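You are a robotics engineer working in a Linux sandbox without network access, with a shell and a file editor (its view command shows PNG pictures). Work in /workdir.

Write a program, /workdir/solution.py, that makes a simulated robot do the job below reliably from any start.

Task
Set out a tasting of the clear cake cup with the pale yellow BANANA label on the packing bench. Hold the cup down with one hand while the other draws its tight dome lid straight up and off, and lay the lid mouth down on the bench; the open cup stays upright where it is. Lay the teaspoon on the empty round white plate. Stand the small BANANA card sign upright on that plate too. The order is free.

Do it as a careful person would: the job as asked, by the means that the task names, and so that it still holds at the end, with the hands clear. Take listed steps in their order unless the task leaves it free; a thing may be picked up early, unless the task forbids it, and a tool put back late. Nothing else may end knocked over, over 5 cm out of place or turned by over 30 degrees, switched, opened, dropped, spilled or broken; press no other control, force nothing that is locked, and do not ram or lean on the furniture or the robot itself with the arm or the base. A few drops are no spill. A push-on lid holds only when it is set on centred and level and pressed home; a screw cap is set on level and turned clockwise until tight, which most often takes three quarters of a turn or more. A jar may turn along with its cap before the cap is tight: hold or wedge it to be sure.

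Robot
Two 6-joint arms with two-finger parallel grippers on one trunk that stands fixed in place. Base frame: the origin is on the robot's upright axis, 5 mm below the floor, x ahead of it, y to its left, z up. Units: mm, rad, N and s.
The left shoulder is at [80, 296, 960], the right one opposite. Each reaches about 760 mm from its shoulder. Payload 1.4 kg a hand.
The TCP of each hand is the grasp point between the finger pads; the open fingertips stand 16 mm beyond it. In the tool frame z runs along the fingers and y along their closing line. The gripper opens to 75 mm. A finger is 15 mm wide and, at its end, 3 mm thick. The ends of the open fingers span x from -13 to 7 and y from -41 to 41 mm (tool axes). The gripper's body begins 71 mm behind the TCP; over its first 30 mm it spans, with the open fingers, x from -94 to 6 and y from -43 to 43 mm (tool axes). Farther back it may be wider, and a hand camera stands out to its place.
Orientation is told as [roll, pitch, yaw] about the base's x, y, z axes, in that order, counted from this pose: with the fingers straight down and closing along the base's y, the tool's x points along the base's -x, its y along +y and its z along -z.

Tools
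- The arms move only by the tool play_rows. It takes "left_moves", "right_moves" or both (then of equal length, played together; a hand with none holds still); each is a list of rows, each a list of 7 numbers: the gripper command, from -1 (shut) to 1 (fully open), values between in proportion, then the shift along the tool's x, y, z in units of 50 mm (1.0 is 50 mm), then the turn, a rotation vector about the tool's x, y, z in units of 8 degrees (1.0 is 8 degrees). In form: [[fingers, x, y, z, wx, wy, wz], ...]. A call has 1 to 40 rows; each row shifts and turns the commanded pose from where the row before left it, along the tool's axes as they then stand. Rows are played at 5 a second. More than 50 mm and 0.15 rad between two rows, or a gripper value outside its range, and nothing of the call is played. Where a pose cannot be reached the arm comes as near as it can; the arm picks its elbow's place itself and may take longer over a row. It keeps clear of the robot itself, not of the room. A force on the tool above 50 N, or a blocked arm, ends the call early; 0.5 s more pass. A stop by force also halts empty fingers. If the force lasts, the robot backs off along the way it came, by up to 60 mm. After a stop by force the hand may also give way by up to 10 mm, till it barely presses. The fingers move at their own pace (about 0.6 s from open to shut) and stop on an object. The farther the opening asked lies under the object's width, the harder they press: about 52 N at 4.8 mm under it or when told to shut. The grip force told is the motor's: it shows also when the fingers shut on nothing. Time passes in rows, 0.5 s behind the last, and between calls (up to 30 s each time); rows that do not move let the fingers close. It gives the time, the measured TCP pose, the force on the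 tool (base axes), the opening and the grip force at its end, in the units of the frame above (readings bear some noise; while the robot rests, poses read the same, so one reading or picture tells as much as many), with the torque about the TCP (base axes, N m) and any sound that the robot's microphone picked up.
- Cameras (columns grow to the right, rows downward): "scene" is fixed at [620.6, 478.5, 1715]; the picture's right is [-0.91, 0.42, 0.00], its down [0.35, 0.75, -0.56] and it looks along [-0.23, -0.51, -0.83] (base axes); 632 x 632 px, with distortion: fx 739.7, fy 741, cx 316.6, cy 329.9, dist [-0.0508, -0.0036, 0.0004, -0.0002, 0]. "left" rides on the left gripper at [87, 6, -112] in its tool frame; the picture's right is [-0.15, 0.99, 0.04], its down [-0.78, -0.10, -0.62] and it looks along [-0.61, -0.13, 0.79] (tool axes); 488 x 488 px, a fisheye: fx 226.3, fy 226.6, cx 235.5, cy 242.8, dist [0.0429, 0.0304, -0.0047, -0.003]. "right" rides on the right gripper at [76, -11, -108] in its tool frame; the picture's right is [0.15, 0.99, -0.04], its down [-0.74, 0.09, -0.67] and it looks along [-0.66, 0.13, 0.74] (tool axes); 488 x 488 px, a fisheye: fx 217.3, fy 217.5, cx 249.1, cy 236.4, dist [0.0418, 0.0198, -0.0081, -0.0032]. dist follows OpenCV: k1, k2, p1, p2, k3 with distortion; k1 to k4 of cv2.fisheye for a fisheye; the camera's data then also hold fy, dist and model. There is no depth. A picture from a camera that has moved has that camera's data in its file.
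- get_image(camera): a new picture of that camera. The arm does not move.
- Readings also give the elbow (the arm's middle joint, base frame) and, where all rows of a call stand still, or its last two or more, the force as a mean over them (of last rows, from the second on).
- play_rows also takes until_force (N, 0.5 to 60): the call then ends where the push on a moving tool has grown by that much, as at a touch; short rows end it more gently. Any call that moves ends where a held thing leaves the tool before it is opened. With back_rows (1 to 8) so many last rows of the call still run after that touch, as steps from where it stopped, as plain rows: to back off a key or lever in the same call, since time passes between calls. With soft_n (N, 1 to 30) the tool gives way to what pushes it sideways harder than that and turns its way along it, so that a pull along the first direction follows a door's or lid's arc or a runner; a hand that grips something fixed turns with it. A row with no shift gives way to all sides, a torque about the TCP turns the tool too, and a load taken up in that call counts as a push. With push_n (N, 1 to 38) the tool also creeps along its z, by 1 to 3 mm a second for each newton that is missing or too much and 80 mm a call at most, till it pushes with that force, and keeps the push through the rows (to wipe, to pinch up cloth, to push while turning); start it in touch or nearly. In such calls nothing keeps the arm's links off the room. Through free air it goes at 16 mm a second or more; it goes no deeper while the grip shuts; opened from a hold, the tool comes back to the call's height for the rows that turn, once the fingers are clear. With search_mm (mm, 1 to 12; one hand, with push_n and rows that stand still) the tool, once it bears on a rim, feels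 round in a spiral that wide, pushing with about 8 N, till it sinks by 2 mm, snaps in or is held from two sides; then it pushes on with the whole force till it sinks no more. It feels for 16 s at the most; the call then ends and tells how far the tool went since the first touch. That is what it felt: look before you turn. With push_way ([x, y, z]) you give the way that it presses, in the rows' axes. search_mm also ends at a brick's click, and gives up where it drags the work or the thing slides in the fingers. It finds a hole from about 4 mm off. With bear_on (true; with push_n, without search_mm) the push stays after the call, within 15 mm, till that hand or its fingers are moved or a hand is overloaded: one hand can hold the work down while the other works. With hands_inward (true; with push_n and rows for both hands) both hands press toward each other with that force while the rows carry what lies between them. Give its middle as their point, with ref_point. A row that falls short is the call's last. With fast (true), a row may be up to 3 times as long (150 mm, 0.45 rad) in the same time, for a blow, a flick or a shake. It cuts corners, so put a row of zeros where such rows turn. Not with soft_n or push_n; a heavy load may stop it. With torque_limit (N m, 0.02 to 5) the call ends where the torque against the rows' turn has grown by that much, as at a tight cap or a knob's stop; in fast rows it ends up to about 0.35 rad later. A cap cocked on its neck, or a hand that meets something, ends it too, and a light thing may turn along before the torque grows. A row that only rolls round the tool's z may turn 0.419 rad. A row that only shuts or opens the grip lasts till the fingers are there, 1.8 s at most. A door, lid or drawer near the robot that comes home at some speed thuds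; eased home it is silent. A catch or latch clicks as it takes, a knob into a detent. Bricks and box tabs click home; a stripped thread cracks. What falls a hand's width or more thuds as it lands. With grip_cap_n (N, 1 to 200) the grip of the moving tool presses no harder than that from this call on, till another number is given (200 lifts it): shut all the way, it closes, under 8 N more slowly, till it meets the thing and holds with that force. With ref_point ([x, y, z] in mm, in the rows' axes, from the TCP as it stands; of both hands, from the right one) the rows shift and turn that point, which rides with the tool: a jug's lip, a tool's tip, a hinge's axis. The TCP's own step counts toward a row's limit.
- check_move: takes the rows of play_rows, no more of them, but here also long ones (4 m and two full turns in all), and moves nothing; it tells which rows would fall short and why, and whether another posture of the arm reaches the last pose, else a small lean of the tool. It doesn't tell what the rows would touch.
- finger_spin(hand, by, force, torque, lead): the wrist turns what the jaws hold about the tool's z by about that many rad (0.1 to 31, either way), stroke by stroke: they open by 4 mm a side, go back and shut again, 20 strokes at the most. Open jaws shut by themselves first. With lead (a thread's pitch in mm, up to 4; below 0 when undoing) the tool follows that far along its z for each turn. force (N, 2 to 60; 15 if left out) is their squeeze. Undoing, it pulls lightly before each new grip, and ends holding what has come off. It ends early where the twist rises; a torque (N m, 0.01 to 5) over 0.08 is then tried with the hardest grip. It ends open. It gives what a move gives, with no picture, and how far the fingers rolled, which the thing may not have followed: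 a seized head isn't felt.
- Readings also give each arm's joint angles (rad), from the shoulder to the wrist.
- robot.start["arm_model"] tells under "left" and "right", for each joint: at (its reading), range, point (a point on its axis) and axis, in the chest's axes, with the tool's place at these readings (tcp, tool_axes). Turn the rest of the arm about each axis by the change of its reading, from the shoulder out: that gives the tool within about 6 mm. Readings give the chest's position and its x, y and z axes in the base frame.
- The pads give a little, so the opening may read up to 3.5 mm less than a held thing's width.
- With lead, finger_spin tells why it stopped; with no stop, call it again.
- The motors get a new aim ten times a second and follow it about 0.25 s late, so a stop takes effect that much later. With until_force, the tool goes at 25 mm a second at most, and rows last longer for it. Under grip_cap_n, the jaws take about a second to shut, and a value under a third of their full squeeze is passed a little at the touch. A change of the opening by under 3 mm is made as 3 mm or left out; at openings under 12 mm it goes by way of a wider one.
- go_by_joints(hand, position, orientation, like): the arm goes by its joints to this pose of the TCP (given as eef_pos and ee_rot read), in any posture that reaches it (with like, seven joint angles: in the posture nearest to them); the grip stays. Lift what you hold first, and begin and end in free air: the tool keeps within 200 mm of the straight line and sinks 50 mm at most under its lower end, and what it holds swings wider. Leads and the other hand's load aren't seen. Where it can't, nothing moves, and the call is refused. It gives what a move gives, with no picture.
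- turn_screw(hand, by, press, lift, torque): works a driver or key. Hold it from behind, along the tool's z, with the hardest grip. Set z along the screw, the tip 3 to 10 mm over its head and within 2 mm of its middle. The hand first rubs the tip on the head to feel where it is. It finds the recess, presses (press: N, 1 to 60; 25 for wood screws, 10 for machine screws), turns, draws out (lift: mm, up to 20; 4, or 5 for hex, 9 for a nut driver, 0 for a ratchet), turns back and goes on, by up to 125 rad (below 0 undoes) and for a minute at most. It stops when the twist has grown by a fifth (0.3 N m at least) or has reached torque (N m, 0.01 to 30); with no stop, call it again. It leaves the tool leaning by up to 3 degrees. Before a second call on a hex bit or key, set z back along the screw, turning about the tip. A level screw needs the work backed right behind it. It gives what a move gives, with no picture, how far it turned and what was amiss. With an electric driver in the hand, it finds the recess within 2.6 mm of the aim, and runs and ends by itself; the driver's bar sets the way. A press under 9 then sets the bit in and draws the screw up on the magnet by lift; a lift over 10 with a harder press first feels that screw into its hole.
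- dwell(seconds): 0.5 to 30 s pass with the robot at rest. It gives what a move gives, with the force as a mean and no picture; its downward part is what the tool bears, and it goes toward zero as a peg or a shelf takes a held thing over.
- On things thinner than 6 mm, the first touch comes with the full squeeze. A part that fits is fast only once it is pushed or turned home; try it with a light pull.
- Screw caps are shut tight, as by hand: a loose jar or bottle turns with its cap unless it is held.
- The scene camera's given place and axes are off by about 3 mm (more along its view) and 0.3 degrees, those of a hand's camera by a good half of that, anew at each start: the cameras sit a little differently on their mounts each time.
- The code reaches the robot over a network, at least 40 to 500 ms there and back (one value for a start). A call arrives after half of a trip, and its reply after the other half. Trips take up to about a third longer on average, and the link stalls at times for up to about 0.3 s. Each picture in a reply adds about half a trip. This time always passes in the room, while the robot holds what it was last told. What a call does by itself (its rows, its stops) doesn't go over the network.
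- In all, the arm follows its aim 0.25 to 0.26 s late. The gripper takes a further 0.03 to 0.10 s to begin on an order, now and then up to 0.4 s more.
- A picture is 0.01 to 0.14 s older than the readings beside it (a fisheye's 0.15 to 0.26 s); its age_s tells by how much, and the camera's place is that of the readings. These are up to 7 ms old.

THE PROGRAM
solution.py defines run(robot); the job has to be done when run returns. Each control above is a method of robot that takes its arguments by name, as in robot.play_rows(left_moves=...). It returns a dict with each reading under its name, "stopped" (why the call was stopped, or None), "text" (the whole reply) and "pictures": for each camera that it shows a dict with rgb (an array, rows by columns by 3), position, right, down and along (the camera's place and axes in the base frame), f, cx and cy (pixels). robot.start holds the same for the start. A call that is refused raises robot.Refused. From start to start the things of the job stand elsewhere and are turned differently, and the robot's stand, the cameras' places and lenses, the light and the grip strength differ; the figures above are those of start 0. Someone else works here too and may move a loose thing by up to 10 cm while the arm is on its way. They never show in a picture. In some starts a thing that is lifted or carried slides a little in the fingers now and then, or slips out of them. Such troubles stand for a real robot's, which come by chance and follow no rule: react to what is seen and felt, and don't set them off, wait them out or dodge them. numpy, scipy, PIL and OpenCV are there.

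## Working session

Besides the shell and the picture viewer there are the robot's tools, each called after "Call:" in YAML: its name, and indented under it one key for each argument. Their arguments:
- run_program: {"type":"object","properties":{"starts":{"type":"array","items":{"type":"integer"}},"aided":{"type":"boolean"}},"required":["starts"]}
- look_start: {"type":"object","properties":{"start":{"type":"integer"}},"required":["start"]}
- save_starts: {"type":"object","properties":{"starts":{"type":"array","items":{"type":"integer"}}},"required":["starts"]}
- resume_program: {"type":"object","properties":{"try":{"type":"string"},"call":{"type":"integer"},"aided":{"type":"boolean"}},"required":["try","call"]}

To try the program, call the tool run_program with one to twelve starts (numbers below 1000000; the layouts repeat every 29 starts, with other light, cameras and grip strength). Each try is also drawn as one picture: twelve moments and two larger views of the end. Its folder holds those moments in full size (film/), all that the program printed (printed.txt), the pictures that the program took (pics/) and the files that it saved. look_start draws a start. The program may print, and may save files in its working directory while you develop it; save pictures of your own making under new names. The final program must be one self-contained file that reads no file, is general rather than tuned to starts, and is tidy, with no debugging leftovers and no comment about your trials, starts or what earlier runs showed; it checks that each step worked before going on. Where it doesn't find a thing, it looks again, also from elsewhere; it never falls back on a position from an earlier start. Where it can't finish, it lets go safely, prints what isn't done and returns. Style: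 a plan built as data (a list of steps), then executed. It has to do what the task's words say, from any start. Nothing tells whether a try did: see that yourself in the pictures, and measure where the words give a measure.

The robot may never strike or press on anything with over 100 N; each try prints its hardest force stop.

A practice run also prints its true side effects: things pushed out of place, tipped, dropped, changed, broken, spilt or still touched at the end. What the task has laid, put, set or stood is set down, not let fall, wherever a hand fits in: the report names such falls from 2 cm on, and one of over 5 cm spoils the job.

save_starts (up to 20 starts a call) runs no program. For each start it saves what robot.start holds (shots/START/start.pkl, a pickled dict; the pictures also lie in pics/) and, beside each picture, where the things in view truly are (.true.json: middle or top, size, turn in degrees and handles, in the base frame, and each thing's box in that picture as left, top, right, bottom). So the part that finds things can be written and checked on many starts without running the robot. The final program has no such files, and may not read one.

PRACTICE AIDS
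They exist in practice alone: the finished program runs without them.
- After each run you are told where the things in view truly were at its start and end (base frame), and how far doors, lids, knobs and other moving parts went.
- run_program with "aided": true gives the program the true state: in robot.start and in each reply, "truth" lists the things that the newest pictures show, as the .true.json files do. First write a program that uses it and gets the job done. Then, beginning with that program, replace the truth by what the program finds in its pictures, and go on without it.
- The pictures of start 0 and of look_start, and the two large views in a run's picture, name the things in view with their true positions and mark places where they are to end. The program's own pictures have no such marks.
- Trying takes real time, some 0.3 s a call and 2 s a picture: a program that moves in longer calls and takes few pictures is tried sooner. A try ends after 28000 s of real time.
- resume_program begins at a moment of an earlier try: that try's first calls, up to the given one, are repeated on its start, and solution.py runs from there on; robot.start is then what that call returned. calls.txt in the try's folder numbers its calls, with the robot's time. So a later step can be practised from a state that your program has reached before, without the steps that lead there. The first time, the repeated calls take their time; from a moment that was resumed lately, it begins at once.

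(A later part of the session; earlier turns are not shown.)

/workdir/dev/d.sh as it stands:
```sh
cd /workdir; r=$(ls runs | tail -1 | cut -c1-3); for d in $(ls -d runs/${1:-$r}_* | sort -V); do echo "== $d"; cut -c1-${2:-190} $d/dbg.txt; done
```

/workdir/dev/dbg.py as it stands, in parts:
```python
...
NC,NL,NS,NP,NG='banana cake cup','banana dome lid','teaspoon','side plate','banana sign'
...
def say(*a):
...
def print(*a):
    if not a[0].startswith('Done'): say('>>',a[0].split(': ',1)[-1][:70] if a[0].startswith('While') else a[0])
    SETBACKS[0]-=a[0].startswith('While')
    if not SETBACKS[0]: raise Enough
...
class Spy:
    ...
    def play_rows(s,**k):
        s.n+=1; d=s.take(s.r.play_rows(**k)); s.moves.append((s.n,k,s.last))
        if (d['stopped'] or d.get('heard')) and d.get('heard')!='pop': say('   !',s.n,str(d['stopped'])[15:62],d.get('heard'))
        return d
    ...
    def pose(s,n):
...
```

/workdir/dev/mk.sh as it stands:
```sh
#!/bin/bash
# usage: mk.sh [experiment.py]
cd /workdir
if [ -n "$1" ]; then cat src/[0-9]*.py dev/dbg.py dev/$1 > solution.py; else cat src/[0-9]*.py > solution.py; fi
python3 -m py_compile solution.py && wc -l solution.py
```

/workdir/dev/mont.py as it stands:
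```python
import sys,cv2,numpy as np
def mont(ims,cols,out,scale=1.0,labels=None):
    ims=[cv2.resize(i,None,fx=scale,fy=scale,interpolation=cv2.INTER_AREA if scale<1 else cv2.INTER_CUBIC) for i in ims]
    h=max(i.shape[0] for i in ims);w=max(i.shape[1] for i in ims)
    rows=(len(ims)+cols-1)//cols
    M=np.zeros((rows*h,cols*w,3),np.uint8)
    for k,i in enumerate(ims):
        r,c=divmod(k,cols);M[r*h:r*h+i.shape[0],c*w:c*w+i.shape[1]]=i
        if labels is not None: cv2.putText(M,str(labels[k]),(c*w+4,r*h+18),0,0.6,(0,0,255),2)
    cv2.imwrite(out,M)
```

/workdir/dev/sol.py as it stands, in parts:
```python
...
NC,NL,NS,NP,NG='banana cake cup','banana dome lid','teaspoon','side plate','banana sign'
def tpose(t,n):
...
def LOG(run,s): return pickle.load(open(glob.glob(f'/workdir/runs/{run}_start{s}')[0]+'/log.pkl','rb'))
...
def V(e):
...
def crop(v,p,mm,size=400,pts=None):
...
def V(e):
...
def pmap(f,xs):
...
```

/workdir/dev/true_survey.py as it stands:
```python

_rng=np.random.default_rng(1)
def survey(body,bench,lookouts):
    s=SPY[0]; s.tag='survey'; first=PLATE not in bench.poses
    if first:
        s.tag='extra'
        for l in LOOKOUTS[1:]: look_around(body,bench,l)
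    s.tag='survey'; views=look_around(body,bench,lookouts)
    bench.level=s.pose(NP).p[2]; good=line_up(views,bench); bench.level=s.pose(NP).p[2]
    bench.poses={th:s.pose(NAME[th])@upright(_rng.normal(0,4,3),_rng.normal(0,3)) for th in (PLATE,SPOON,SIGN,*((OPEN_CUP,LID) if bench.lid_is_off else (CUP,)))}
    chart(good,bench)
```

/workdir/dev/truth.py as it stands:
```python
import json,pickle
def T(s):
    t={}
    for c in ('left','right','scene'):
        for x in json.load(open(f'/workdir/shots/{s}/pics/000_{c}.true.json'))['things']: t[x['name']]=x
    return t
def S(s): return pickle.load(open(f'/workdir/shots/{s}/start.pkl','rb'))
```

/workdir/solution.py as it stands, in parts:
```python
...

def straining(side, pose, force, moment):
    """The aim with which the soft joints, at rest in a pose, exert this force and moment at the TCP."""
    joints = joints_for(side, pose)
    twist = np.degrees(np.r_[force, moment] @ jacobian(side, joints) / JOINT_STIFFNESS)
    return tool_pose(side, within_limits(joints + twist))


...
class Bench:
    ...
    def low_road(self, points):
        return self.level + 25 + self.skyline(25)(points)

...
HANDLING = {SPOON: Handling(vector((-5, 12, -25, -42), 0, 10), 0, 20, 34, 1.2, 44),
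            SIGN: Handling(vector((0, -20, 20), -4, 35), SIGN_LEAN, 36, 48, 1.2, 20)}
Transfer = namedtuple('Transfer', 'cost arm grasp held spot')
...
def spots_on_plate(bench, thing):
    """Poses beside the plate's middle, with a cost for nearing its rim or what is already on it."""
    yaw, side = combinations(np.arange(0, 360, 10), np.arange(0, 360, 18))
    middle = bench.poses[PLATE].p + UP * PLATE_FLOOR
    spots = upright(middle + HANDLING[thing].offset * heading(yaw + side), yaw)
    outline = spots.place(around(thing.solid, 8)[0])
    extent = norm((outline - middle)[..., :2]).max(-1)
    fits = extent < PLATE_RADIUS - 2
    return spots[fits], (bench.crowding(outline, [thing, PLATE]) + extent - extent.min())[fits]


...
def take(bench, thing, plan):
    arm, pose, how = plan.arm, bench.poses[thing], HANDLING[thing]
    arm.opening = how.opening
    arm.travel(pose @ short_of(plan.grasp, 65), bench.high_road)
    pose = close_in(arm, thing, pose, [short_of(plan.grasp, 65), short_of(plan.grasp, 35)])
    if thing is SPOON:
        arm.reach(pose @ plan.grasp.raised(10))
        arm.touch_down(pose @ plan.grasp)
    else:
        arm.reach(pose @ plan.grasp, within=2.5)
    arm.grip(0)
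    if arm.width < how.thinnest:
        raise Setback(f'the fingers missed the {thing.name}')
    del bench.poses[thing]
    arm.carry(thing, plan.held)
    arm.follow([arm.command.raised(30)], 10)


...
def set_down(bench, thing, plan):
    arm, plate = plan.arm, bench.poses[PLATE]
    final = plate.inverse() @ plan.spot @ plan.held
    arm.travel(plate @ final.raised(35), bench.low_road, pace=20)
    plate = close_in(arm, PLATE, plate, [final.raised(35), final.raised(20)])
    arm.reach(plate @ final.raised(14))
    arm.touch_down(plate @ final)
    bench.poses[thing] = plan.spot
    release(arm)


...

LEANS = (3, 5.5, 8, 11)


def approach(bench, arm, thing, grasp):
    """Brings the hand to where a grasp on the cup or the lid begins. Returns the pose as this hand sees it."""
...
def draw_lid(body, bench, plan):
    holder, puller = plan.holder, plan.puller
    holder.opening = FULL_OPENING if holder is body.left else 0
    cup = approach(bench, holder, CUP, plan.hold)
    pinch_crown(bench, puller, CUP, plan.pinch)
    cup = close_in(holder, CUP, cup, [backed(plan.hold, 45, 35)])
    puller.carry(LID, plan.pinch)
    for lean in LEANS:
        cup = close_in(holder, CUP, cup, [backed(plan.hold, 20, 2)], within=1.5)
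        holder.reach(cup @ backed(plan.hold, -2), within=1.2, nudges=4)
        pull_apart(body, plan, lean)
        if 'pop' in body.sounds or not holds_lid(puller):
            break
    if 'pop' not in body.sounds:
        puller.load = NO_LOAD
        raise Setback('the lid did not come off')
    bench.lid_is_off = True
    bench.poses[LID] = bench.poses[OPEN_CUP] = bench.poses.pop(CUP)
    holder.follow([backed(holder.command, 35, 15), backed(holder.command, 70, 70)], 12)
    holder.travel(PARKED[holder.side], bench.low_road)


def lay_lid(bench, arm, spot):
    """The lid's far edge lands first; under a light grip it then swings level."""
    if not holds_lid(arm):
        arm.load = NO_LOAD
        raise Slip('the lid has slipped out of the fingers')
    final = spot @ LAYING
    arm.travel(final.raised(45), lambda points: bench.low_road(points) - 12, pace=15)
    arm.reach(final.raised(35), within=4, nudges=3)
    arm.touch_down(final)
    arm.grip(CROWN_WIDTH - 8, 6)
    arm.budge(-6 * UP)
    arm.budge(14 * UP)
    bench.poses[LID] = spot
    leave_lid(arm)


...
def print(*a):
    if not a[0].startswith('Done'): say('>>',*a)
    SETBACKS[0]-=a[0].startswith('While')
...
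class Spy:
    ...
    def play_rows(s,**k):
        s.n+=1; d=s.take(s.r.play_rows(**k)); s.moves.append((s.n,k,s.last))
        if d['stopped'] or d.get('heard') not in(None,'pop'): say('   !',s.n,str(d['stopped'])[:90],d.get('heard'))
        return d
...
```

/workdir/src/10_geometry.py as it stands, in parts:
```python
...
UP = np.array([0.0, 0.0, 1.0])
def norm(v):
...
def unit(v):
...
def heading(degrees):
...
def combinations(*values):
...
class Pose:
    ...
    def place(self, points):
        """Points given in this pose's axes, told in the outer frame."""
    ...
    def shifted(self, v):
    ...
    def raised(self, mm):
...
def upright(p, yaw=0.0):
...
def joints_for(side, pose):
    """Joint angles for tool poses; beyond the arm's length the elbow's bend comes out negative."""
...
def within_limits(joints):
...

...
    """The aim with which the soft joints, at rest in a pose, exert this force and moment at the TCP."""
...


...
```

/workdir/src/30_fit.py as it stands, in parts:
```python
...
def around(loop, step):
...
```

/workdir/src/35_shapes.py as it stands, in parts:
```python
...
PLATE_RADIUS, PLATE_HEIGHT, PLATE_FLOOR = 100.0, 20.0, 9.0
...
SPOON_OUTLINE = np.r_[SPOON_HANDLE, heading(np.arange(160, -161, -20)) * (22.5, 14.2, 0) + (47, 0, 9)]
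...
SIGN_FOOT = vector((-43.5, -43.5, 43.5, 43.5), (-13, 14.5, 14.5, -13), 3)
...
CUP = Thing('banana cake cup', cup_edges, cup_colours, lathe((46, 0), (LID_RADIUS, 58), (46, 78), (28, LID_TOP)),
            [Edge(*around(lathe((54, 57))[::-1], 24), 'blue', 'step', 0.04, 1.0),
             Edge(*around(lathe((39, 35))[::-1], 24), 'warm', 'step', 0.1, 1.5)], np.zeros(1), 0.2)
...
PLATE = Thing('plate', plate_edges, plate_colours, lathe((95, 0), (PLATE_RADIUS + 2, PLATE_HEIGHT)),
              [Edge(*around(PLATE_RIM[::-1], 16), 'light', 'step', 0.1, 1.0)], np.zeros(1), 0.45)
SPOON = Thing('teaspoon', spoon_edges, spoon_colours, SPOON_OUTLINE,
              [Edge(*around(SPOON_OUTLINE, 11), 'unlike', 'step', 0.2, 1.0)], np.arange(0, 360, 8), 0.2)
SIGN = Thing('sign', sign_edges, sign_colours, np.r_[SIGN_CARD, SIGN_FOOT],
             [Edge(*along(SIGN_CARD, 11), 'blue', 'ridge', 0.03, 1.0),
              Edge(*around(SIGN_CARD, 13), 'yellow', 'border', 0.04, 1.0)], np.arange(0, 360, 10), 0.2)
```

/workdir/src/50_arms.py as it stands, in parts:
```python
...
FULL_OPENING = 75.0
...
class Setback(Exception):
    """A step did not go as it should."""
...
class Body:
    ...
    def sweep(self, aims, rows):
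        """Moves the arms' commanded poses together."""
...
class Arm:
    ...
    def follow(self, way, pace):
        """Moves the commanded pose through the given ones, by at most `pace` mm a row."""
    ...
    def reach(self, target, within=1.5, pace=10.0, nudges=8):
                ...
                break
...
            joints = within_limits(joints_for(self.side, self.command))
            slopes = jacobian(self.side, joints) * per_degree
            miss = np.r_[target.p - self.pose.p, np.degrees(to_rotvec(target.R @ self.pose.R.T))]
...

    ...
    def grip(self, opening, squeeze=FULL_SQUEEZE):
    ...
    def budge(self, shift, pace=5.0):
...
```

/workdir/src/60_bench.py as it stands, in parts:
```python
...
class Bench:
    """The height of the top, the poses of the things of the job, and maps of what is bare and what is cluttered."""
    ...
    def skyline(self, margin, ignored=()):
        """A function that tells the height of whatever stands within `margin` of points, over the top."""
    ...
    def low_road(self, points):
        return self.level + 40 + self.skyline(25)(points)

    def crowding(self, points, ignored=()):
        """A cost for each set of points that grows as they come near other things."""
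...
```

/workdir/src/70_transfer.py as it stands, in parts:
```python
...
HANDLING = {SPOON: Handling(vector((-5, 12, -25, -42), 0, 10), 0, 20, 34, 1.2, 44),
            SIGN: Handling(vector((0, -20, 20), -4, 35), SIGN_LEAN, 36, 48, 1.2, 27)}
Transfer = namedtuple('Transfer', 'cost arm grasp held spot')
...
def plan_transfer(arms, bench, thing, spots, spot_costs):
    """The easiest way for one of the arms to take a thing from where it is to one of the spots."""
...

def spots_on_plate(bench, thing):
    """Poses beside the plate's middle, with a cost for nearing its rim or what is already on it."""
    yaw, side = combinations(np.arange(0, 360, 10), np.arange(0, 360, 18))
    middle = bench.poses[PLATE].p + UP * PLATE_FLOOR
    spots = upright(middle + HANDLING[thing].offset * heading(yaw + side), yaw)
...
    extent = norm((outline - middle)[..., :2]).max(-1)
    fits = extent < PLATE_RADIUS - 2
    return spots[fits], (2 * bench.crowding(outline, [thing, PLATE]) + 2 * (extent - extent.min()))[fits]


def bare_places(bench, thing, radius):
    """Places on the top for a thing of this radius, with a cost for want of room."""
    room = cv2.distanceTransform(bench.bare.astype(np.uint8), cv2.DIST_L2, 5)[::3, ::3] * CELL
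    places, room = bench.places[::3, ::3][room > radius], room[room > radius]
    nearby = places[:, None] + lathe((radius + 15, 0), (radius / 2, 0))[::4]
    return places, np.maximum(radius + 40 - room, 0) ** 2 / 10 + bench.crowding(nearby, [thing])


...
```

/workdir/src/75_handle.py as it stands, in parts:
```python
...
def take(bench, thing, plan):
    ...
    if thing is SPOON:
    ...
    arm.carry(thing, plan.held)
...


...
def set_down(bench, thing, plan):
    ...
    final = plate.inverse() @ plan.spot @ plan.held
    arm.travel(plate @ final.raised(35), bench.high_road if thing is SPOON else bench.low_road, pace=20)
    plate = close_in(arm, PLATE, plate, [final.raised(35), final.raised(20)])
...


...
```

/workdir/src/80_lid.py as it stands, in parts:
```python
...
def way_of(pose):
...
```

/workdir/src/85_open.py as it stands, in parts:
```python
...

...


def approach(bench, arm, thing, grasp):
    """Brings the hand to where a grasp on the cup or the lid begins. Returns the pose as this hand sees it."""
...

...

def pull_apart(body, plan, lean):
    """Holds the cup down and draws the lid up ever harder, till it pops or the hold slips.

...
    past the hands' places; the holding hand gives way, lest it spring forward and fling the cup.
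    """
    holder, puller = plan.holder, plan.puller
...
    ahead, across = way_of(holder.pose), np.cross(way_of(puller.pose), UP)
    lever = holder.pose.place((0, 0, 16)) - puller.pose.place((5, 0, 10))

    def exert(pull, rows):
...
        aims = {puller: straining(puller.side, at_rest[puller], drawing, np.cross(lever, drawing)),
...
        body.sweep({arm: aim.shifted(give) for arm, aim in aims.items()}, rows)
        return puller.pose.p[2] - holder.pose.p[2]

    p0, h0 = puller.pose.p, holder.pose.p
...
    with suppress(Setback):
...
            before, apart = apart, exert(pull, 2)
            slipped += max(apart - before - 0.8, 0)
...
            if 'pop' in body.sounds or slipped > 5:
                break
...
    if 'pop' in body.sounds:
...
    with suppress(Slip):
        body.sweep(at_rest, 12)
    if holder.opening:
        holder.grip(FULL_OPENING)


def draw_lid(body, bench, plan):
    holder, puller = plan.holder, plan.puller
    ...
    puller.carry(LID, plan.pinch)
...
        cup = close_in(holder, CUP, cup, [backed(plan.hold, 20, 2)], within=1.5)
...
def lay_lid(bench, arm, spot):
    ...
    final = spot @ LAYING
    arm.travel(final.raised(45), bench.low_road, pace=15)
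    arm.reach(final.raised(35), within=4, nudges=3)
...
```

View /workdir/dev/z.png

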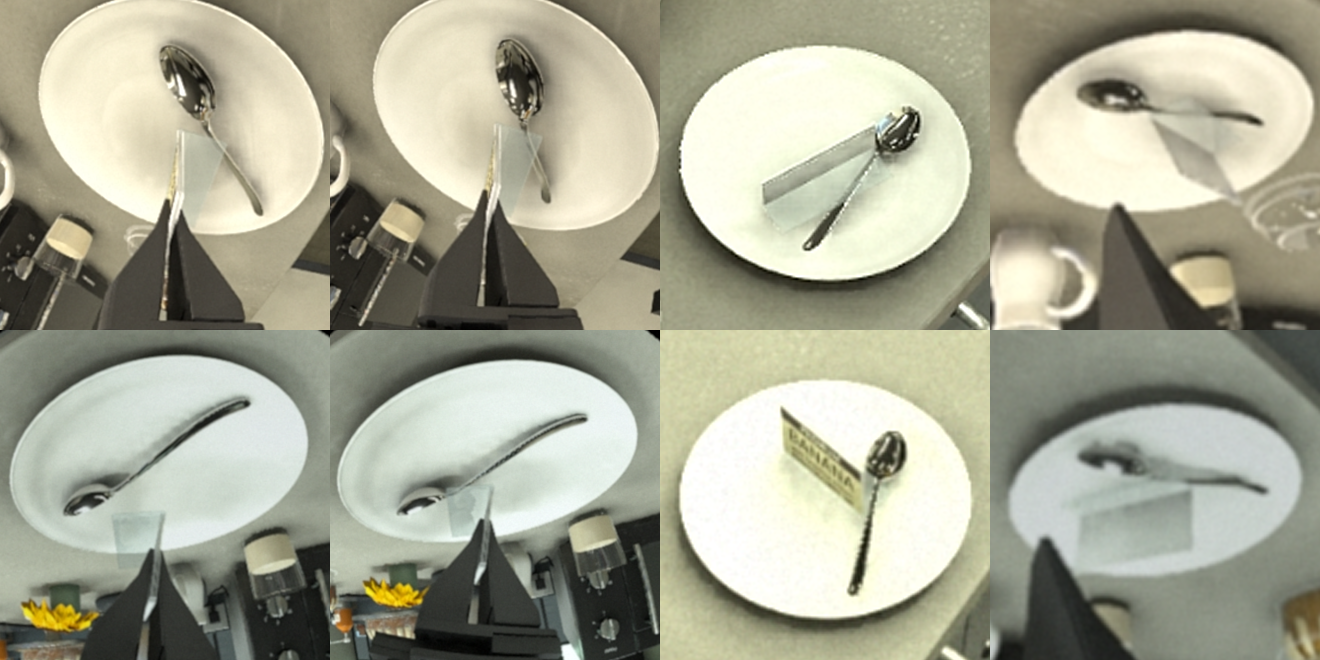

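```bash
cd /workdir; cat > dev/ed.py <<'E'
def sub(p,a,b):
    import glob
    p=glob.glob('/workdir/src/%s*'%p)[0] if '/' not in p else p
    s=open(p).read(); assert s.count(a)==1,(p,a,s.count(a)); open(p,'w').write(s.replace(a,b))
def between(p,a,b,new):
    import glob
    p=glob.glob('/workdir/src/%s*'%p)[0] if '/' not in p else p
    s=open(p).read(); i=s.index(a); j=s.index(b,i) if b else len(s); open(p,'w').write(s[:i]+new+s[j:])
E
python3 - <<'E'
exec(open('/workdir/dev/ed.py').read())
sub('70',"48, 1.2, 20)}","48, 1.2, 27)}")
sub('70',"outline = spots.place(around(thing.solid, 8)[0])","outline = spots.place(around(thing.solid, 8)[0] * (1, 1, 0) - UP * PLATE_FLOOR)")
sub('70',"(bench.crowding(outline, [thing, PLATE]) + extent - extent.min())[fits]","(2 * bench.crowding(outline, [thing, PLATE]) + 2 * (extent - extent.min()))[fits]")
sub('60',"self.level + 25 + self.skyline(25)","self.level + 40 + self.skyline(25)")
sub('75',"arm.follow([arm.command.raised(30)], 10)","arm.budge(55 * UP, 8)")
sub('75',"final.raised(35), bench.low_road, pace=20)","final.raised(35), bench.high_road if thing is SPOON else bench.low_road, pace=20)")
sub('85',"lambda points: bench.low_road(points) - 12, pace=15","bench.low_road, pace=15")
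sub('50',"""            joints = within_limits(joints_for(self.side, self.command))
            slopes""","""            if norm(self.command.p - self.pose.p) > 45:
                self.follow([self.pose], pace)
                raise Setback(f'something is in the way of the {self.side} hand')
            joints = within_limits(joints_for(self.side, self.command))
            slopes""")
sub('85',"LEANS = (3, 5.5, 8, 11)\n\n\n","")
between('85','def pull_apart','def draw_lid','''def pull_apart(body, plan, lean):
    """Holds the cup down and draws the lid up ever harder, till it pops or the hold slips.

    For friction, the hands lean on each other by a share of the pull. The joints are soft, so forces are made by aiming
    past the hands' places; the holding hand gives way, lest it spring forward and fling the cup.
    """
    holder, puller = plan.holder, plan.puller
    at_rest = {holder: holder.pose, puller: puller.command}
    ahead, across = way_of(holder.pose), np.cross(way_of(puller.pose), UP)
    lever = holder.pose.place((0, 0, 16)) - puller.pose.place((5, 0, 10))

    def exert(pull, rows):
        leaning = ahead * (3 + lean * max(pull, 0))
        drawing = (pull + LOST_PULL) * UP - leaning
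        aims = {puller: straining(puller.side, at_rest[puller], drawing, np.cross(lever, drawing)),
                holder: straining(holder.side, at_rest[holder], leaning - 0.8 * max(pull, 0) * UP)}
        give = across * (across @ (at_rest[holder].p - straining(holder.side, at_rest[holder], leaning).p))
        body.sweep({arm: aim.shifted(give) for arm, aim in aims.items()}, rows)
        return puller.pose.p[2] - holder.pose.p[2]

    p0, h0 = puller.pose.p, holder.pose.p
    say('   lag', np.int32(holder.command.p - h0), np.int32(puller.command.p - p0))
    with suppress(Setback):
        apart, slipped = exert(-LOST_PULL, 6), 0
        for pull in np.arange(-LOST_PULL, 24, 0.5):
            if holder.opening and pull % 1.5 == 0:
                holder.grip(62, np.clip(5 + pull, 5, 18))
            before, apart = apart, exert(pull, 2)
            slipped += max(apart - before - 0.8, 0)
            if pull % 3 == 0: say('   ', lean, pull, 'sl %.1f' % slipped, 'P', np.int32(puller.pose.p - p0), 'H', np.int32(holder.pose.p - h0), holder.width, puller.width)
            if 'pop' in body.sounds or slipped > 5:
                break
    say('   end', pull, 'P', np.int32(puller.pose.p - p0), 'H', np.int32(holder.pose.p - h0), holder.width, puller.width, body.sounds)
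    if 'pop' in body.sounds:
        at_rest[puller] = at_rest[puller].raised(65)
    with suppress(Slip):
        body.sweep(at_rest, 12)
    if holder.opening:
        holder.grip(FULL_OPENING)


''')
sub('85',"def approach(","LOST_PULL = 3.0  # what the joints' friction and the cup's weight take of a pull\n\n\ndef approach(")
sub('85',"    for lean in LEANS:","    for lean in (0.5, 0.9, 1.3) if holder.opening else (1.3, 1.8):")
sub('10',"def straining(side, pose, force, moment):","def straining(side, pose, force, moment=(0, 0, 0)):")
sub('dev/dbg.py',"say('   !',s.n,str(d['stopped'])[:90],d.get('heard'))","say('   !',s.n,str(d['stopped'])[15:62],d.get('heard'))")
sub('dev/dbg.py',"if d['stopped'] or d.get('heard') not in(None,'pop')","if (d['stopped'] or d.get('heard')) and d.get('heard')!='pop'")
sub('dev/dbg.py',"say('>>',*a)","say('>>',a[0].split(': ',1)[-1][:70] if a[0].startswith('While') else a[0])")
E
cat > dev/n4.py <<'E'
import os; os.environ['OMP_NUM_THREADS']=os.environ['OPENBLAS_NUM_THREADS']='1'
exec(open('/workdir/dev/sol.py').read())
from types import SimpleNamespace as N
from scipy.spatial import cKDTree as K
arms=[N(side='left'),N(side='right')]
def one(s):
    t=TR(s); bench=Bench(); bench.level=tpose(t,NP).p[2]; bench.poses={CUP:tpose(t,NC),PLATE:upright(tpose(t,NP).p),SPOON:tpose(t,NS),SIGN:tpose(t,NG)}
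    a=plan_transfer(arms,bench,SPOON,*spots_on_plate(bench,SPOON)); c=bench.poses[PLATE].p
    bench.poses[SPOON]=sp=a.spot.shifted(-12*unit((a.spot.p-c)*(1,1,0)))
    b=plan_transfer(arms,bench,SIGN,*spots_on_plate(bench,SIGN)); f=b.spot.place(around(SIGN_FOOT,2)[0])
    gap=K(sp.place(around(SPOON_OUTLINE,2)[0])[:,:2]).query(f[:,:2])[0].min()
    return '%d %s%.0f y%.0f %s%.0f y%.0f g%.0f e%.0f'%(s,a.arm.side[0],a.cost,a.spot.yaw%180,b.arm.side[0],b.cost,b.spot.yaw%180,gap,norm((f-c)[:,:2]).max())
print(' | '.join(pmap(one,range(29))))
E
python3 dev/n4.py
```

```text
0 l35 y170 r38 y170 g31 e58 | 1 l19 y170 r33 y170 g32 e60 | 2 l31 y120 r55 y130 g34 e58 | 3 l25 y170 r16 y170 g32 e60 | 4 l61 y130 r151 y90 g1 e58 | 5 r27 y50 r26 y50 g32 e60 | 6 r63 y50 r34 y50 g31 e58 | 7 r28 y90 r76 y100 g34 e58 | 8 l14 y150 r11 y150 g32 e60 | 9 l25 y120 r98 y140 g26 e58 | 10 r45 y160 r55 y160 g31 e58 | 11 r17 y10 r28 y20 g34 e58 | 12 l13 y150 r22 y150 g32 e60 | 13 l11 y110 r27 y120 g34 e58 | 14 l36 y170 r41 y170 g32 e60 | 15 l159 y120 l110 y130 g35 e60 | 16 linf y0 r29 y170 g33 e60 | 17 l18 y120 r47 y120 g31 e58 | 18 l16 y120 r67 y140 g26 e58 | 19 r16 y0 r28 y10 g34 e58 | 20 l15 y10 r25 y20 g34 e58 | 21 r24 y50 r13 y60 g35 e60 | 22 r15 y30 r42 y30 g31 e58 | 23 l25 y160 r14 y160 g32 e60 | 24 l78 y150 r18 y140 g34 e60 | 25 l144 y160 r37 y170 g32 e58 | 26 l49 y160 r18 y160 g32 e60 | 27 r26 y30 r21 y40 g34 e58 | 28 r20 y40 r12 y50 g35 e60
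```

```bash
cd /workdir; python3 - <<'E'
exec(open('/workdir/dev/ed.py').read())
between('70','def spots_on_plate','def bare_places','''def spots_on_plate(bench, thing):
    """Poses beside the plate's middle, with a cost for nearing its rim or what is already on it.

    Lying crosswise costs too, as the hands could hardly set the other thing alongside.
    """
    yaw, side = combinations(np.arange(0, 360, 10), np.arange(0, 360, 18))
    middle = bench.poses[PLATE].p
    spots = upright(middle + HANDLING[thing].offset * heading(yaw + side), yaw)
    outline = spots.place(around(thing.solid, 8)[0] * (1, 1, 0))
    extent = norm(outline - middle).max(-1)
    costs = 2 * (bench.crowding(outline, [thing, PLATE]) + extent - extent.min()) + 40 * heading(yaw)[:, 1] ** 2
    fits = extent < PLATE_RADIUS - 2
    return spots[fits].raised(PLATE_FLOOR), costs[fits]


''')
sub('dev/true_survey.py',"    if first:\n","    if first and EXTRA:\n")
sub('dev/true_survey.py',"_rng=np","EXTRA=False\n_rng=np")
E
python3 dev/n4.py; bash dev/mk.sh true_survey.py
```

```text
0 l36 y0 r31 y10 g34 e58 | 1 l19 y0 r33 y0 g32 e60 | 2 l32 y0 r30 y0 g31 e58 | 3 l25 y0 r16 y0 g32 e60 | 4 l63 y170 r48 y170 g31 e58 | 5 r27 y0 r26 y0 g32 e60 | 6 r63 y0 r29 y0 g31 e58 | 7 r30 y0 r42 y0 g31 e58 | 8 l15 y0 r13 y0 g32 e60 | 9 l28 y170 r61 y170 g32 e60 | 10 r45 y0 r55 y0 g31 e58 | 11 r17 y0 r28 y0 g31 e58 | 12 l15 y170 r22 y0 g35 e60 | 13 l14 y170 r17 y170 g32 e60 | 14 l36 y0 r41 y0 g32 e60 | 15 l162 y170 r41 y170 g31 e58 | 16 linf y0 r30 y170 g33 e60 | 17 l21 y170 r34 y170 g31 e58 | 18 l19 y170 r21 y170 g32 e60 | 19 r16 y0 r28 y0 g31 e58 | 20 l15 y0 r28 y10 g34 e58 | 21 r24 y0 r20 y10 g35 e60 | 22 r15 y0 r44 y0 g31 e58 | 23 l27 y170 r15 y0 g35 e60 | 24 l84 y160 r49 y170 g23 e60 | 25 l149 y160 r38 y170 g32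 e58 | 26 l51 y170 r20 y0 g35 e60 | 27 r26 y0 r25 y0 g31 e58 | 28 r20 y0 r16 y10 g35 e60
1555 solution.py
```

Call:
run_program:
  starts: [23,7,3,16]
  aided: true

```text
start 23: the program ran to its end; ended at 354 s after 309 calls; force stops 0; side effects: cup banana was pushed out of place; cup banana was moved or tipped; picture: runs/042_start23/film.png
truly, at the start (base frame, mm): banana cake cup middle [510.0, 287.0, 927.0], turned -90.0 degrees; teaspoon middle [513.0, 144.0, 906.0], turned 143.0 degrees; side plate middle [492.0, -77.0, 909.0], turned 121.0 degrees; banana sign middle [523.0, -272.0, 924.0], turned 163.0 degrees; small banana cake middle [510.0, 287.0, 933.0], turned -62.0 degrees; banana dome lid middle [510.0, 287.0, 974.0], turned -90.0 degrees; glass of glaze middle [642.0, 93.0, 941.0], turned 146.0 degrees; left bench cupboard door middle [390.0, 172.0, 509.0], turned to 0.0 degrees (shut 0.0, open 108.0); right bench cupboard door middle [447.0, -391.0, 509.0], turned to 0.0 degrees (shut 0.0, open 108.0); spare silk sunflower middle [754.0, -262.0, 950.0], turned 96.0 degrees; bud pot middle [752.0, -263.0, 925.0], turned 96.0 degrees
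truly, at the end (base frame, mm): banana cake cup middle [532.0, 234.0, 927.0], turned -106.0 degrees; teaspoon middle [500.0, -39.0, 914.0], turned -173.0 degrees; side plate middle [502.0, -72.0, 909.0], turned 121.0 degrees; banana sign middle [507.0, -99.0, 930.0], turned -179.0 degrees; banana dome lid middle [561.0, 270.0, 951.0], turned -54.0 degrees; small banana cake middle [533.0, 234.0, 933.0], turned -78.0 degrees; spare silk sunflower middle [754.0, -262.0, 950.0], turned 96.0 degrees; microwave door middle [775.0, 334.0, 1040.0], turned to 0.0 degrees (shut 0.0, open 100.0); glass of glaze middle [642.0, 93.0, 941.0], turned 146.0 degrees; bud pot middle [752.0, -263.0, 925.0], turned 96.0 degrees
truly, parts that move: left bench cupboard door turns from 0 (shut) to 108 (open) degrees: 0 at the start, 0 to 0 on the way, 0 at the end; right bench cupboard door turns from 0 (shut) to 108 (open) degrees: 0 at the start, 0 to 0 on the way, 0 at the end; microwave door turns from 0 (shut) to 100 (open) degrees: 0 at the start, 0 to 0 on the way, 0 at the end; microwave power dial turns from 0 (shut) to 180 (open) degrees: 180 at the start, 180 to 180 on the way, 180 at the end; microwave timer dial turns from 0 (shut) to 300 (open) degrees: 0 at the start, 0 to 0 on the way, 0 at the end; microwave turntable turns from 0 (shut) to 90 (open) degrees: 0 at the start, 0 to 0 on the way, 0 at the end

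start 7: the program ran to its end; ended at 389 s after 282 calls; force stops 0; side effects: cup banana was pushed out of place; cup banana was moved or tipped; picture: runs/042_start7/film.png
truly, at the start (base frame, mm): banana cake cup middle [511.0, 146.0, 938.0], turned -79.0 degrees; teaspoon middle [409.0, 35.0, 917.0], turned 135.0 degrees; side plate middle [460.0, -155.0, 920.0], turned 89.0 degrees; banana sign middle [514.0, -306.0, 935.0], turned -132.0 degrees; banana dome lid middle [511.0, 146.0, 984.0], turned -79.0 degrees; small banana cake middle [511.0, 146.0, 944.0], turned -51.0 degrees; carrot dome lid middle [595.0, -594.0, 984.0], turned -57.0 degrees; small carrot cake middle [595.0, -594.0, 944.0], turned -130.0 degrees; carrot cake cup middle [595.0, -594.0, 938.0], turned -57.0 degrees
truly, at the end (base frame, mm): banana cake cup middle [544.0, 80.0, 938.0], turned -83.0 degrees; teaspoon middle [464.0, -192.0, 925.0], turned 180.0 degrees; side plate middle [460.0, -155.0, 920.0], turned 89.0 degrees; banana sign middle [514.0, -306.0, 935.0], turned -132.0 degrees; banana dome lid middle [544.0, 80.0, 984.0], turned -85.0 degrees; small banana cake middle [544.0, 81.0, 944.0], turned -55.0 degrees; glass of glaze middle [668.0, -82.0, 952.0], turned 67.0 degrees; microwave timer dial middle [738.0, -15.0, 1007.0], turned to 0.0 degrees (shut 0.0, open 300.0); microwave power dial middle [738.0, -15.0, 1104.0], turned to 180.0 degrees (shut 0.0, open 180.0); cream jug middle [648.0, -198.0, 960.0], turned -138.0 degrees; microwave door middle [768.0, 214.0, 1051.0], turned to 0.0 degrees (shut 0.0, open 100.0); spare silk sunflower middle [682.0, -376.0, 960.0], turned 89.0 degrees; bud pot middle [679.0, -376.0, 936.0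], turned 89.0 degrees; stand mixer beater middle [876.0, -253.0, 1041.0], turned to 0.0 degrees (shut 0.0, open 180.0); mixer bowl middle [875.0, -271.0, 1025.0], turned -91.0 degrees
truly, parts that move: microwave door turns from 0 (shut) to 100 (open) degrees: 0 at the start, 0 to 0 on the way, 0 at the end; microwave power dial turns from 0 (shut) to 180 (open) degrees: 180 at the start, 180 to 180 on the way, 180 at the end; microwave timer dial turns from 0 (shut) to 300 (open) degrees: 0 at the start, 0 to 0 on the way, 0 at the end; left bench cupboard door turns from 0 (shut) to 108 (open) degrees: 0 at the start, 0 to 0 on the way, 0 at the end; microwave turntable turns from 0 (shut) to 90 (open) degrees: 0 at the start, 0 to 0 on the way, 0 at the end; stand mixer beater turns from 0 (shut) to 180 (open) degrees: 0 at the start, 0 to 0 on the way, 0 at the end

start 3: the program ran to its end; ended at 331 s after 214 calls; force stops 0; side effects: none; picture: runs/042_start3/film.png
truly, at the start (base frame, mm): banana cake cup middle [537.0, 323.0, 937.0], turned -76.0 degrees; teaspoon middle [521.0, 182.0, 916.0], turned -145.0 degrees; side plate middle [511.0, -54.0, 919.0], turned 92.0 degrees; banana sign middle [503.0, -332.0, 933.0], turned 92.0 degrees; small banana cake middle [537.0, 323.0, 943.0], turned -48.0 degrees; banana dome lid middle [537.0, 323.0, 983.0], turned -76.0 degrees; left bench cupboard door middle [414.0, 216.0, 519.0], turned to 0.0 degrees (shut 0.0, open 108.0); right bench cupboard door middle [455.0, -349.0, 519.0], turned to 0.0 degrees (shut 0.0, open 108.0); glass of glaze middle [670.0, 105.0, 951.0], turned 122.0 degrees
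truly, at the end (base frame, mm): banana cake cup middle [562.0, 317.0, 937.0], turned -89.0 degrees; teaspoon middle [519.0, -18.0, 924.0], turned 176.0 degrees; side plate middle [511.0, -53.0, 919.0], turned 92.0 degrees; banana sign middle [512.0, -81.0, 939.0], turned -178.0 degrees; small banana cake middle [562.0, 316.0, 943.0], turned -55.0 degrees; banana dome lid middle [547.0, 172.0, 927.0], turned -24.0 degrees; glass of glaze middle [670.0, 105.0, 951.0], turned 122.0 degrees; spare silk sunflower middle [766.0, -229.0, 960.0], turned 94.0 degrees; microwave door middle [804.0, 366.0, 1050.0], turned to 0.0 degrees (shut 0.0, open 100.0); carrot dome lid middle [789.0, -415.0, 983.0], turned -35.0 degrees; bud pot middle [763.0, -229.0, 935.0], turned 94.0 degrees
truly, parts that move: left bench cupboard door turns from 0 (shut) to 108 (open) degrees: 0 at the start, 0 to 0 on the way, 0 at the end; right bench cupboard door turns from 0 (shut) to 108 (open) degrees: 0 at the start, 0 to 0 on the way, 0 at the end; microwave door turns from 0 (shut) to 100 (open) degrees: 0 at the start, 0 to 0 on the way, 0 at the end; microwave power dial turns from 0 (shut) to 180 (open) degrees: 180 at the start, 180 to 180 on the way, 180 at the end; microwave timer dial turns from 0 (shut) to 300 (open) degrees: 0 at the start, 0 to 0 on the way, 0 at the end; microwave turntable turns from 0 (shut) to 90 (open) degrees: 0 at the start, 0 to 0 on the way, 0 at the end

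start 16: the program ran to its end; ended at 382 s after 288 calls; force stops 0; side effects: none; picture: runs/042_start16/film.png
truly, at the start (base frame, mm): banana cake cup middle [644.0, 302.0, 932.0], turned -88.0 degrees; teaspoon middle [549.0, 245.0, 911.0], turned 136.0 degrees; side plate middle [630.0, -79.0, 914.0], turned 0.0 degrees; banana sign middle [619.0, -272.0, 929.0], turned 159.0 degrees; small banana cake middle [644.0, 302.0, 938.0], turned -60.0 degrees; banana dome lid middle [644.0, 302.0, 979.0], turned -88.0 degrees; left bench cupboard door middle [532.0, 239.0, 514.0], turned to 0.0 degrees (shut 0.0, open 108.0); right bench cupboard door middle [566.0, -326.0, 514.0], turned to 0.0 degrees (shut 0.0, open 108.0)
truly, at the end (base frame, mm): banana cake cup middle [650.0, 293.0, 932.0], turned -111.0 degrees; teaspoon middle [626.0, -39.0, 917.0], turned 147.0 degrees; side plate middle [616.0, -58.0, 914.0], turned 2.0 degrees; banana sign middle [604.0, -88.0, 935.0], turned 157.0 degrees; small banana cake middle [650.0, 291.0, 938.0], turned -82.0 degrees; banana dome lid middle [645.0, 152.0, 923.0], turned -37.0 degrees
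truly, parts that move: left bench cupboard door turns from 0 (shut) to 108 (open) degrees: 0 at the start, 0 to 0 on the way, 0 at the end; right bench cupboard door turns from 0 (shut) to 108 (open) degrees: 0 at the start, 0 to 0 on the way, 0 at the end; microwave timer dial turns from 0 (shut) to 300 (open) degrees: 0 at the start, 0 to 0 on the way, 0 at the end; microwave power dial turns from 0 (shut) to 180 (open) degrees: 180 at the start, 180 to 180 on the way, 180 at the end; microwave door turns from 0 (shut) to 100 (open) degrees: 0 at the start, 0 to 0 on the way, 0 at the end
```

```bash
cd /workdir; bash dev/d.sh "" 170
```

```text
== runs/042_start3
take 11 teaspoon left cost 20 dn 55 spot [508.  -9. 919.] 180.0
>> the teaspoon is not where it was.
  release 15 34.2 teaspoon [582 145 916] y-151 t13
take 26 teaspoon left cost 54 dn 55 spot [512. -10. 915.] 180.0
  w 5.3
  release 81 5.3 teaspoon [514 -10 926] y172 t26
open 96 right cost 98 s0 t0 hold 48/4 pinch dn 20 cup [537 323 937] y-76 t0
  at left [ 4.8 -0.   2.9] 29.0
  pull 125 cup [550 324 939] y-80 t3
   lag [  2  -3 -24] [ -9  -2 -22]
    1.3 -3.0 sl 0.0 P [0 0 0] H [0 0 1] 0.0 54.3
    1.3 0.0 sl 0.0 P [-1 -1  0] H [0 0 1] 0.0 54.3
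    1.3 3.0 sl 0.0 P [-2 -3  0] H [-1  0  0] 0.0 54.3
    1.3 6.0 sl 0.0 P [-4 -5  0] H [-2 -1 -1] 0.0 54.3
    1.3 9.0 sl 0.3 P [-6 -8  0] H [-3 -2 -3] 0.0 54.3
   end 9.5 P [-37 -64  17] H [ -2  -2 -14] 0.0 54.3 pop
  after cup [562 317 937] y-89 t0
  lay 156 [542. 168. 852.] 15.0 54.3
take 179 sign right cost 16 dn 65 spot [507. -78. 919.] 180.0
  w 2.0
  release 203 2.0 sign [512 -82 940] y-178 t2
END cup [562 317 937] y-89 t0 | lid [547 172 927] y-24 t0 | teaspoon [519 -18 924] y176 t13 | sign [512 -81 939] y-178 t0 | plate [511 -53 919] y92 t0
== runs/042_start7
take 11 teaspoon right cost 28 dn 72 spot [ 457. -198.  920.] 180.0
  w 5.2
  release 51 5.2 teaspoon [ 462 -198  927] y-180 t3
open 66 left cost 0 s0 t-0 hold -82/46 pinch dn 19 cup [511 146 938] y-79 t0
  at right [ 7.7 -1.5  1.7] 55.0
  pull 95 cup [514 146 938] y-82 t0
   lag [ -2 -12  12] [ -2  -1 -21]
   ! 98 2 (left hand): the held thing left the tool; th None
   end -3.0 P [0 0 1] H [ 0 11 -4] 60.8 53.8 
  after cup [516 145 938] y-83 t0
  pull 110 cup [518 144 938] y-83 t0
   lag [ 0 -5  0] [ -4  -2 -21]
    0.9 -3.0 sl 1.4 P [-2  2  0] H [-2  5 -2] 66.2 53.8
   ! 116 2 (left hand): the held thing left the tool; th None
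    0.9 0.0 sl 1.4 P [ 0 -2  2] H [-1  5 -1] 63.0 53.8
   end 1.5 P [ 2 -1 10] H [-2  5 -3] 63.0 53.8 
  after cup [522 137 938] y-84 t0
  pull 141 cup [524 134 938] y-85 t0
   lag [-1 -3  0] [-13  11 -22]
    1.3 -3.0 sl 1.2 P [-3  2  0] H [-1  5  0] 62.0 53.8
    1.3 0.0 sl 1.2 P [-3  2  2] H [-1  4  0] 62.0 53.8
   end 0.5 P [-4  4  7] H [-1  6 -1] 62.0 53.8 
  after cup [525 129 938] y-84 t1
>> the lid did not come off.
  release 157 53.8 teaspoon [ 464 -192  925] y180 t18
  release 160 75.0 teaspoon [ 464 -192  925] y180 t18
open 175 left cost 0 s0 t0 hold -81/46 pinch dn 19 cup [524 123 938] y-79 t0
  at right [ 3.8 -0.1  1. ] 60.0
  pull 202 cup [527 122 938] y-79 t0
   lag [-4 -4  0] [-13  25 -18]
   ! 204 2 (left hand): the held thing left the tool; th None
    0.5 -3.0 sl 1.9 P [0 0 0] H [ 0  6 -2] 61.0 53.8
    0.5 0.0 sl 3.0 P [2 0 4] H [ 0  5 -2] 61.0 53.8
   end 0.5 P [4 0 8] H [ 0  5 -2] 61.0 53.8 
  after cup [535 110 938] y-82 t1
  pull 225 cup [542  99 939] y-84 t1
   lag [ -9   1 -14] [-27  45 -19]
   ! 227 1 (left hand): the held thing left the tool; th None
    0.9 -3.0 sl 2.1 P [-4  3  1] H [-2  4 -4] 63.2 53.8
    0.9 0.0 sl 4.0 P [-3  4  5] H [-2  4 -4] 63.2 53.8
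   end 0.5 P [-2  4 11] H [-2  4 -4] 63.2 53.8 
  after cup [544  86 940] y-85 t3
  pull 249 cup [545  85 940] y-85 t3
   lag [-1 -6  0] [-30  60 -20]
    1.3 -3.0 sl 1.2 P [-3  3  0] H [-1  4 -1] 61.5 53.8
    1.3 0.0 sl 3.6 P [-2  5  6] H [-1  5 -1] 61.5 53.8
   end 0.5 P [-2  7  9] H [ 0  6 -1] 61.5 53.8 
  after cup [546  82 941] y-85 t4
>> the lid did not come off.
  release 265 53.8 teaspoon [ 464 -192  925] y180 t18
  release 268 75.0 teaspoon [ 464 -192  925] y180 t18
>> something is in the way of the right hand.
ENOUGH
== runs/042_start16
take 11 teaspoon left cost 47 dn 60 spot [596. 114. 904.] 160.0
  w 5.0
  release 40 4.8 teaspoon [600 111 913] y163 t33
take 51 teaspoon left cost 53 dn 60 spot [560. 204. 904.] -140.0
  w 4.8
>> the plate is not where it was.
  release 82 4.8 teaspoon [601 100 912] y163 t11
take 93 teaspoon left cost 119 dn 45 spot [630. -27. 916.] 160.0
  w 2.2
  release 145 2.2 teaspoon [625 -29 922] y148 t87
nudge 161 cup [644 302 932] y-88 t0
  at left [5.8 0.2 2. ] 62.0
open 187 right cost 113 s8 t-18 hold 53/4 pinch dn 20 cup [641 293 932] y-105 t0
  at left [3.9 0.3 2.3] 43.0
  pull 212 cup [649 298 934] y-105 t2
   lag [ -5   4 -18] [ -2  -4 -20]
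    1.3 -3.0 sl 0.0 P [ 0 -3  0] H [0 0 0] 0.0 55.0
    1.3 0.0 sl 0.0 P [ 0 -3  0] H [0 0 0] 0.0 55.0
   end 2.5 P [-1 -9  4] H [-2  0 -2] 0.0 55.0 pop
  after cup [650 293 932] y-111 t0
  lay 229 [650. 150. 847.] 31.0 55.0
take 252 sign right cost 61 dn 52 spot [608. -85. 914.] 160.0
  w 2.0
  release 277 2.0 sign [604 -88 936] y157 t2
END cup [650 293 932] y-111 t0 | lid [645 152 923] y-37 t0 | teaspoon [626 -39 917] y147 t13 | sign [604 -88 935] y157 t0 | plate [616 -58 914] y2 t0
== runs/042_start23
take 11 teaspoon left cost 25 dn 55 spot [488. -34. 909.] 180.0
  w 5.1
  release 42 5.4 teaspoon [496 -36 915] y-178 t9
open 56 left cost 75 s0 t0 hold -57/46 pinch dn 9 cup [510 287 927] y-90 t0
  at right [4.7 0.6 1.6] 22.0
  pull 81 cup [517 285 927] y-95 t0
   lag [-1 -4 -1] [ -3  -4 -23]
    0.5 -3.0 sl 0.1 P [-4  2  0] H [-3  5 -1] 65.3 54.1
   ! 87 2 (left hand): the held thing left the tool; th None
    0.5 0.0 sl 0.1 P [ 1 -2  2] H [-1  4  0] 62.4 54.1
    0.5 3.0 sl 10.3 P [ 0  0 13] H [-4  4 -3] 62.4 54.1
   end 3.0 P [ 0  0 13] H [-4  4 -3] 62.4 54.1 
  after cup [531 270 928] y-98 t1
  pull 111 cup [535 267 928] y-99 t1
   lag [ 0 -1 -4] [-23  14 -24]
   ! 114 1 (left hand): the held thing left the tool; th None
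   end -3.0 P [-5  5  1] H [-2  4 -1] 63.4 54.1 
  after cup [530 272 927] y-98 t1
  pull 126 cup [524 277 927] y-96 t0
   lag [ 5 -4  1] [ -8   2 -24]
    1.3 -3.0 sl 0.1 P [-4  3  0] H [-4  4 -1] 69.8 54.1
   ! 133 2 (left hand): the held thing left the tool; th None
   end -1.5 P [0 0 1] H [-5  8 -4] 61.4 54.1 
  after cup [524 278 927] y-96 t0
>> the lid did not come off.
  release 137 54.1 teaspoon [499 -39 914] y-174 t13
  release 140 74.9 teaspoon [499 -39 914] y-174 t13
open 154 left cost 5 s0 t-0 hold -65/46 pinch dn 9 cup [529 268 927] y-99 t0
  at right [ 5.1 -0.   1. ] 30.0
  pull 183 cup [536 268 927] y-102 t0
   lag [ 0 -7 15] [  1  -5 -24]
    0.5 -3.0 sl 0.4 P [-4  4  0] H [-2  5 -1] 65.6 54.1
    0.5 0.0 sl 0.4 P [-4  4  2] H [-2  5 -1] 65.6 54.1
   ! 200 2 (left hand): the held thing left the tool; th None
   end 2.5 P [-2  1  1] H [-3  9 -2] 61.4 54.1 
  after cup [539 267 927] y-102 t0
  pull 211 cup [539 267 927] y-102 t0
   lag [ 3  0 -5] [ -1  -4 -24]
    0.9 -3.0 sl 1.5 P [-3  3  0] H [-3  5 -2] 63.7 54.1
   ! 220 2 (left hand): the held thing left the tool; th None
   end -0.5 P [0 0 1] H [-3  8 -4] 62.7 54.1 
  after cup [545 261 927] y-103 t0
  pull 232 cup [547 260 927] y-103 t0
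   lag [ 4  0 -5] [ -6   0 -24]
    1.3 -3.0 sl 0.5 P [-4  3  0] H [-4  6 -1] 66.2 54.1
    1.3 0.0 sl 0.5 P [-4  3  2] H [-4  5 -1] 66.2 54.1
    1.3 3.0 sl 1.8 P [-10   8   6] H [-10   9  -1] 63.0 54.1
   end 5.5 P [-62  62  79] H [-19  -1   0] 62.1 45.4 pop
  after cup [532 234 927] y-106 t0
  lay 262 [452. 132. 842.] 3.0 45.4
>> the lid has slipped out of the fingers.
take 271 sign right cost 15 dn 65 spot [496. -99. 909.] 180.0
  w 1.9
  release 298 1.9 sign [ 507 -100  931] y-180 t3
END cup [532 234 927] y-106 t0 | lid [561 270 951] y-54 t53 | teaspoon [500 -39 914] y-173 t13 | sign [507 -99 930] y-179 t0 | plate [502 -72 909] y121 t0
```

```bash
cd /workdir; cat > dev/n5.py <<'E'
exec(open('/workdir/dev/sol.py').read())
t=TR(10); print(t[NC]); print(t[NL])
ims=[]
e=LOG('040',10)[0]; ims.append(crop(V(e),tpose(e['truth'],NC).p+UP*50,85,400))
for r,s in (('041',15),('041',3),('042',16)):
    L=LOG(r,s)
    for e in (L[-3],L[-2]): ims.append(crop(V(e),tpose(e['truth'],NC).p+UP*40,95,400))
e=LOG('041',15)[-2]; ims.append(crop(V(e),tpose(e['truth'],NL).p+UP*70,95,400))
mont(ims,4,'/workdir/dev/z.png',1)
E
python3 dev/n5.py
```

```text
{'name': 'banana cake cup', 'centre': [530.0, 148.0, 929.0], 'size': [101.0, 96.0, 56.0], 'yaw': -81.0, 'tilt': 0, 'foot_top_z': [901.0, 957.0], 'box': [192, 434, 294, 544]}
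{'name': 'banana dome lid', 'centre': [530.0, 148.0, 976.0], 'size': [111.0, 111.0, 37.0], 'yaw': -81.0, 'tilt': 0, 'foot_top_z': [957.0, 994.0], 'box': [187, 433, 296, 531]}
```

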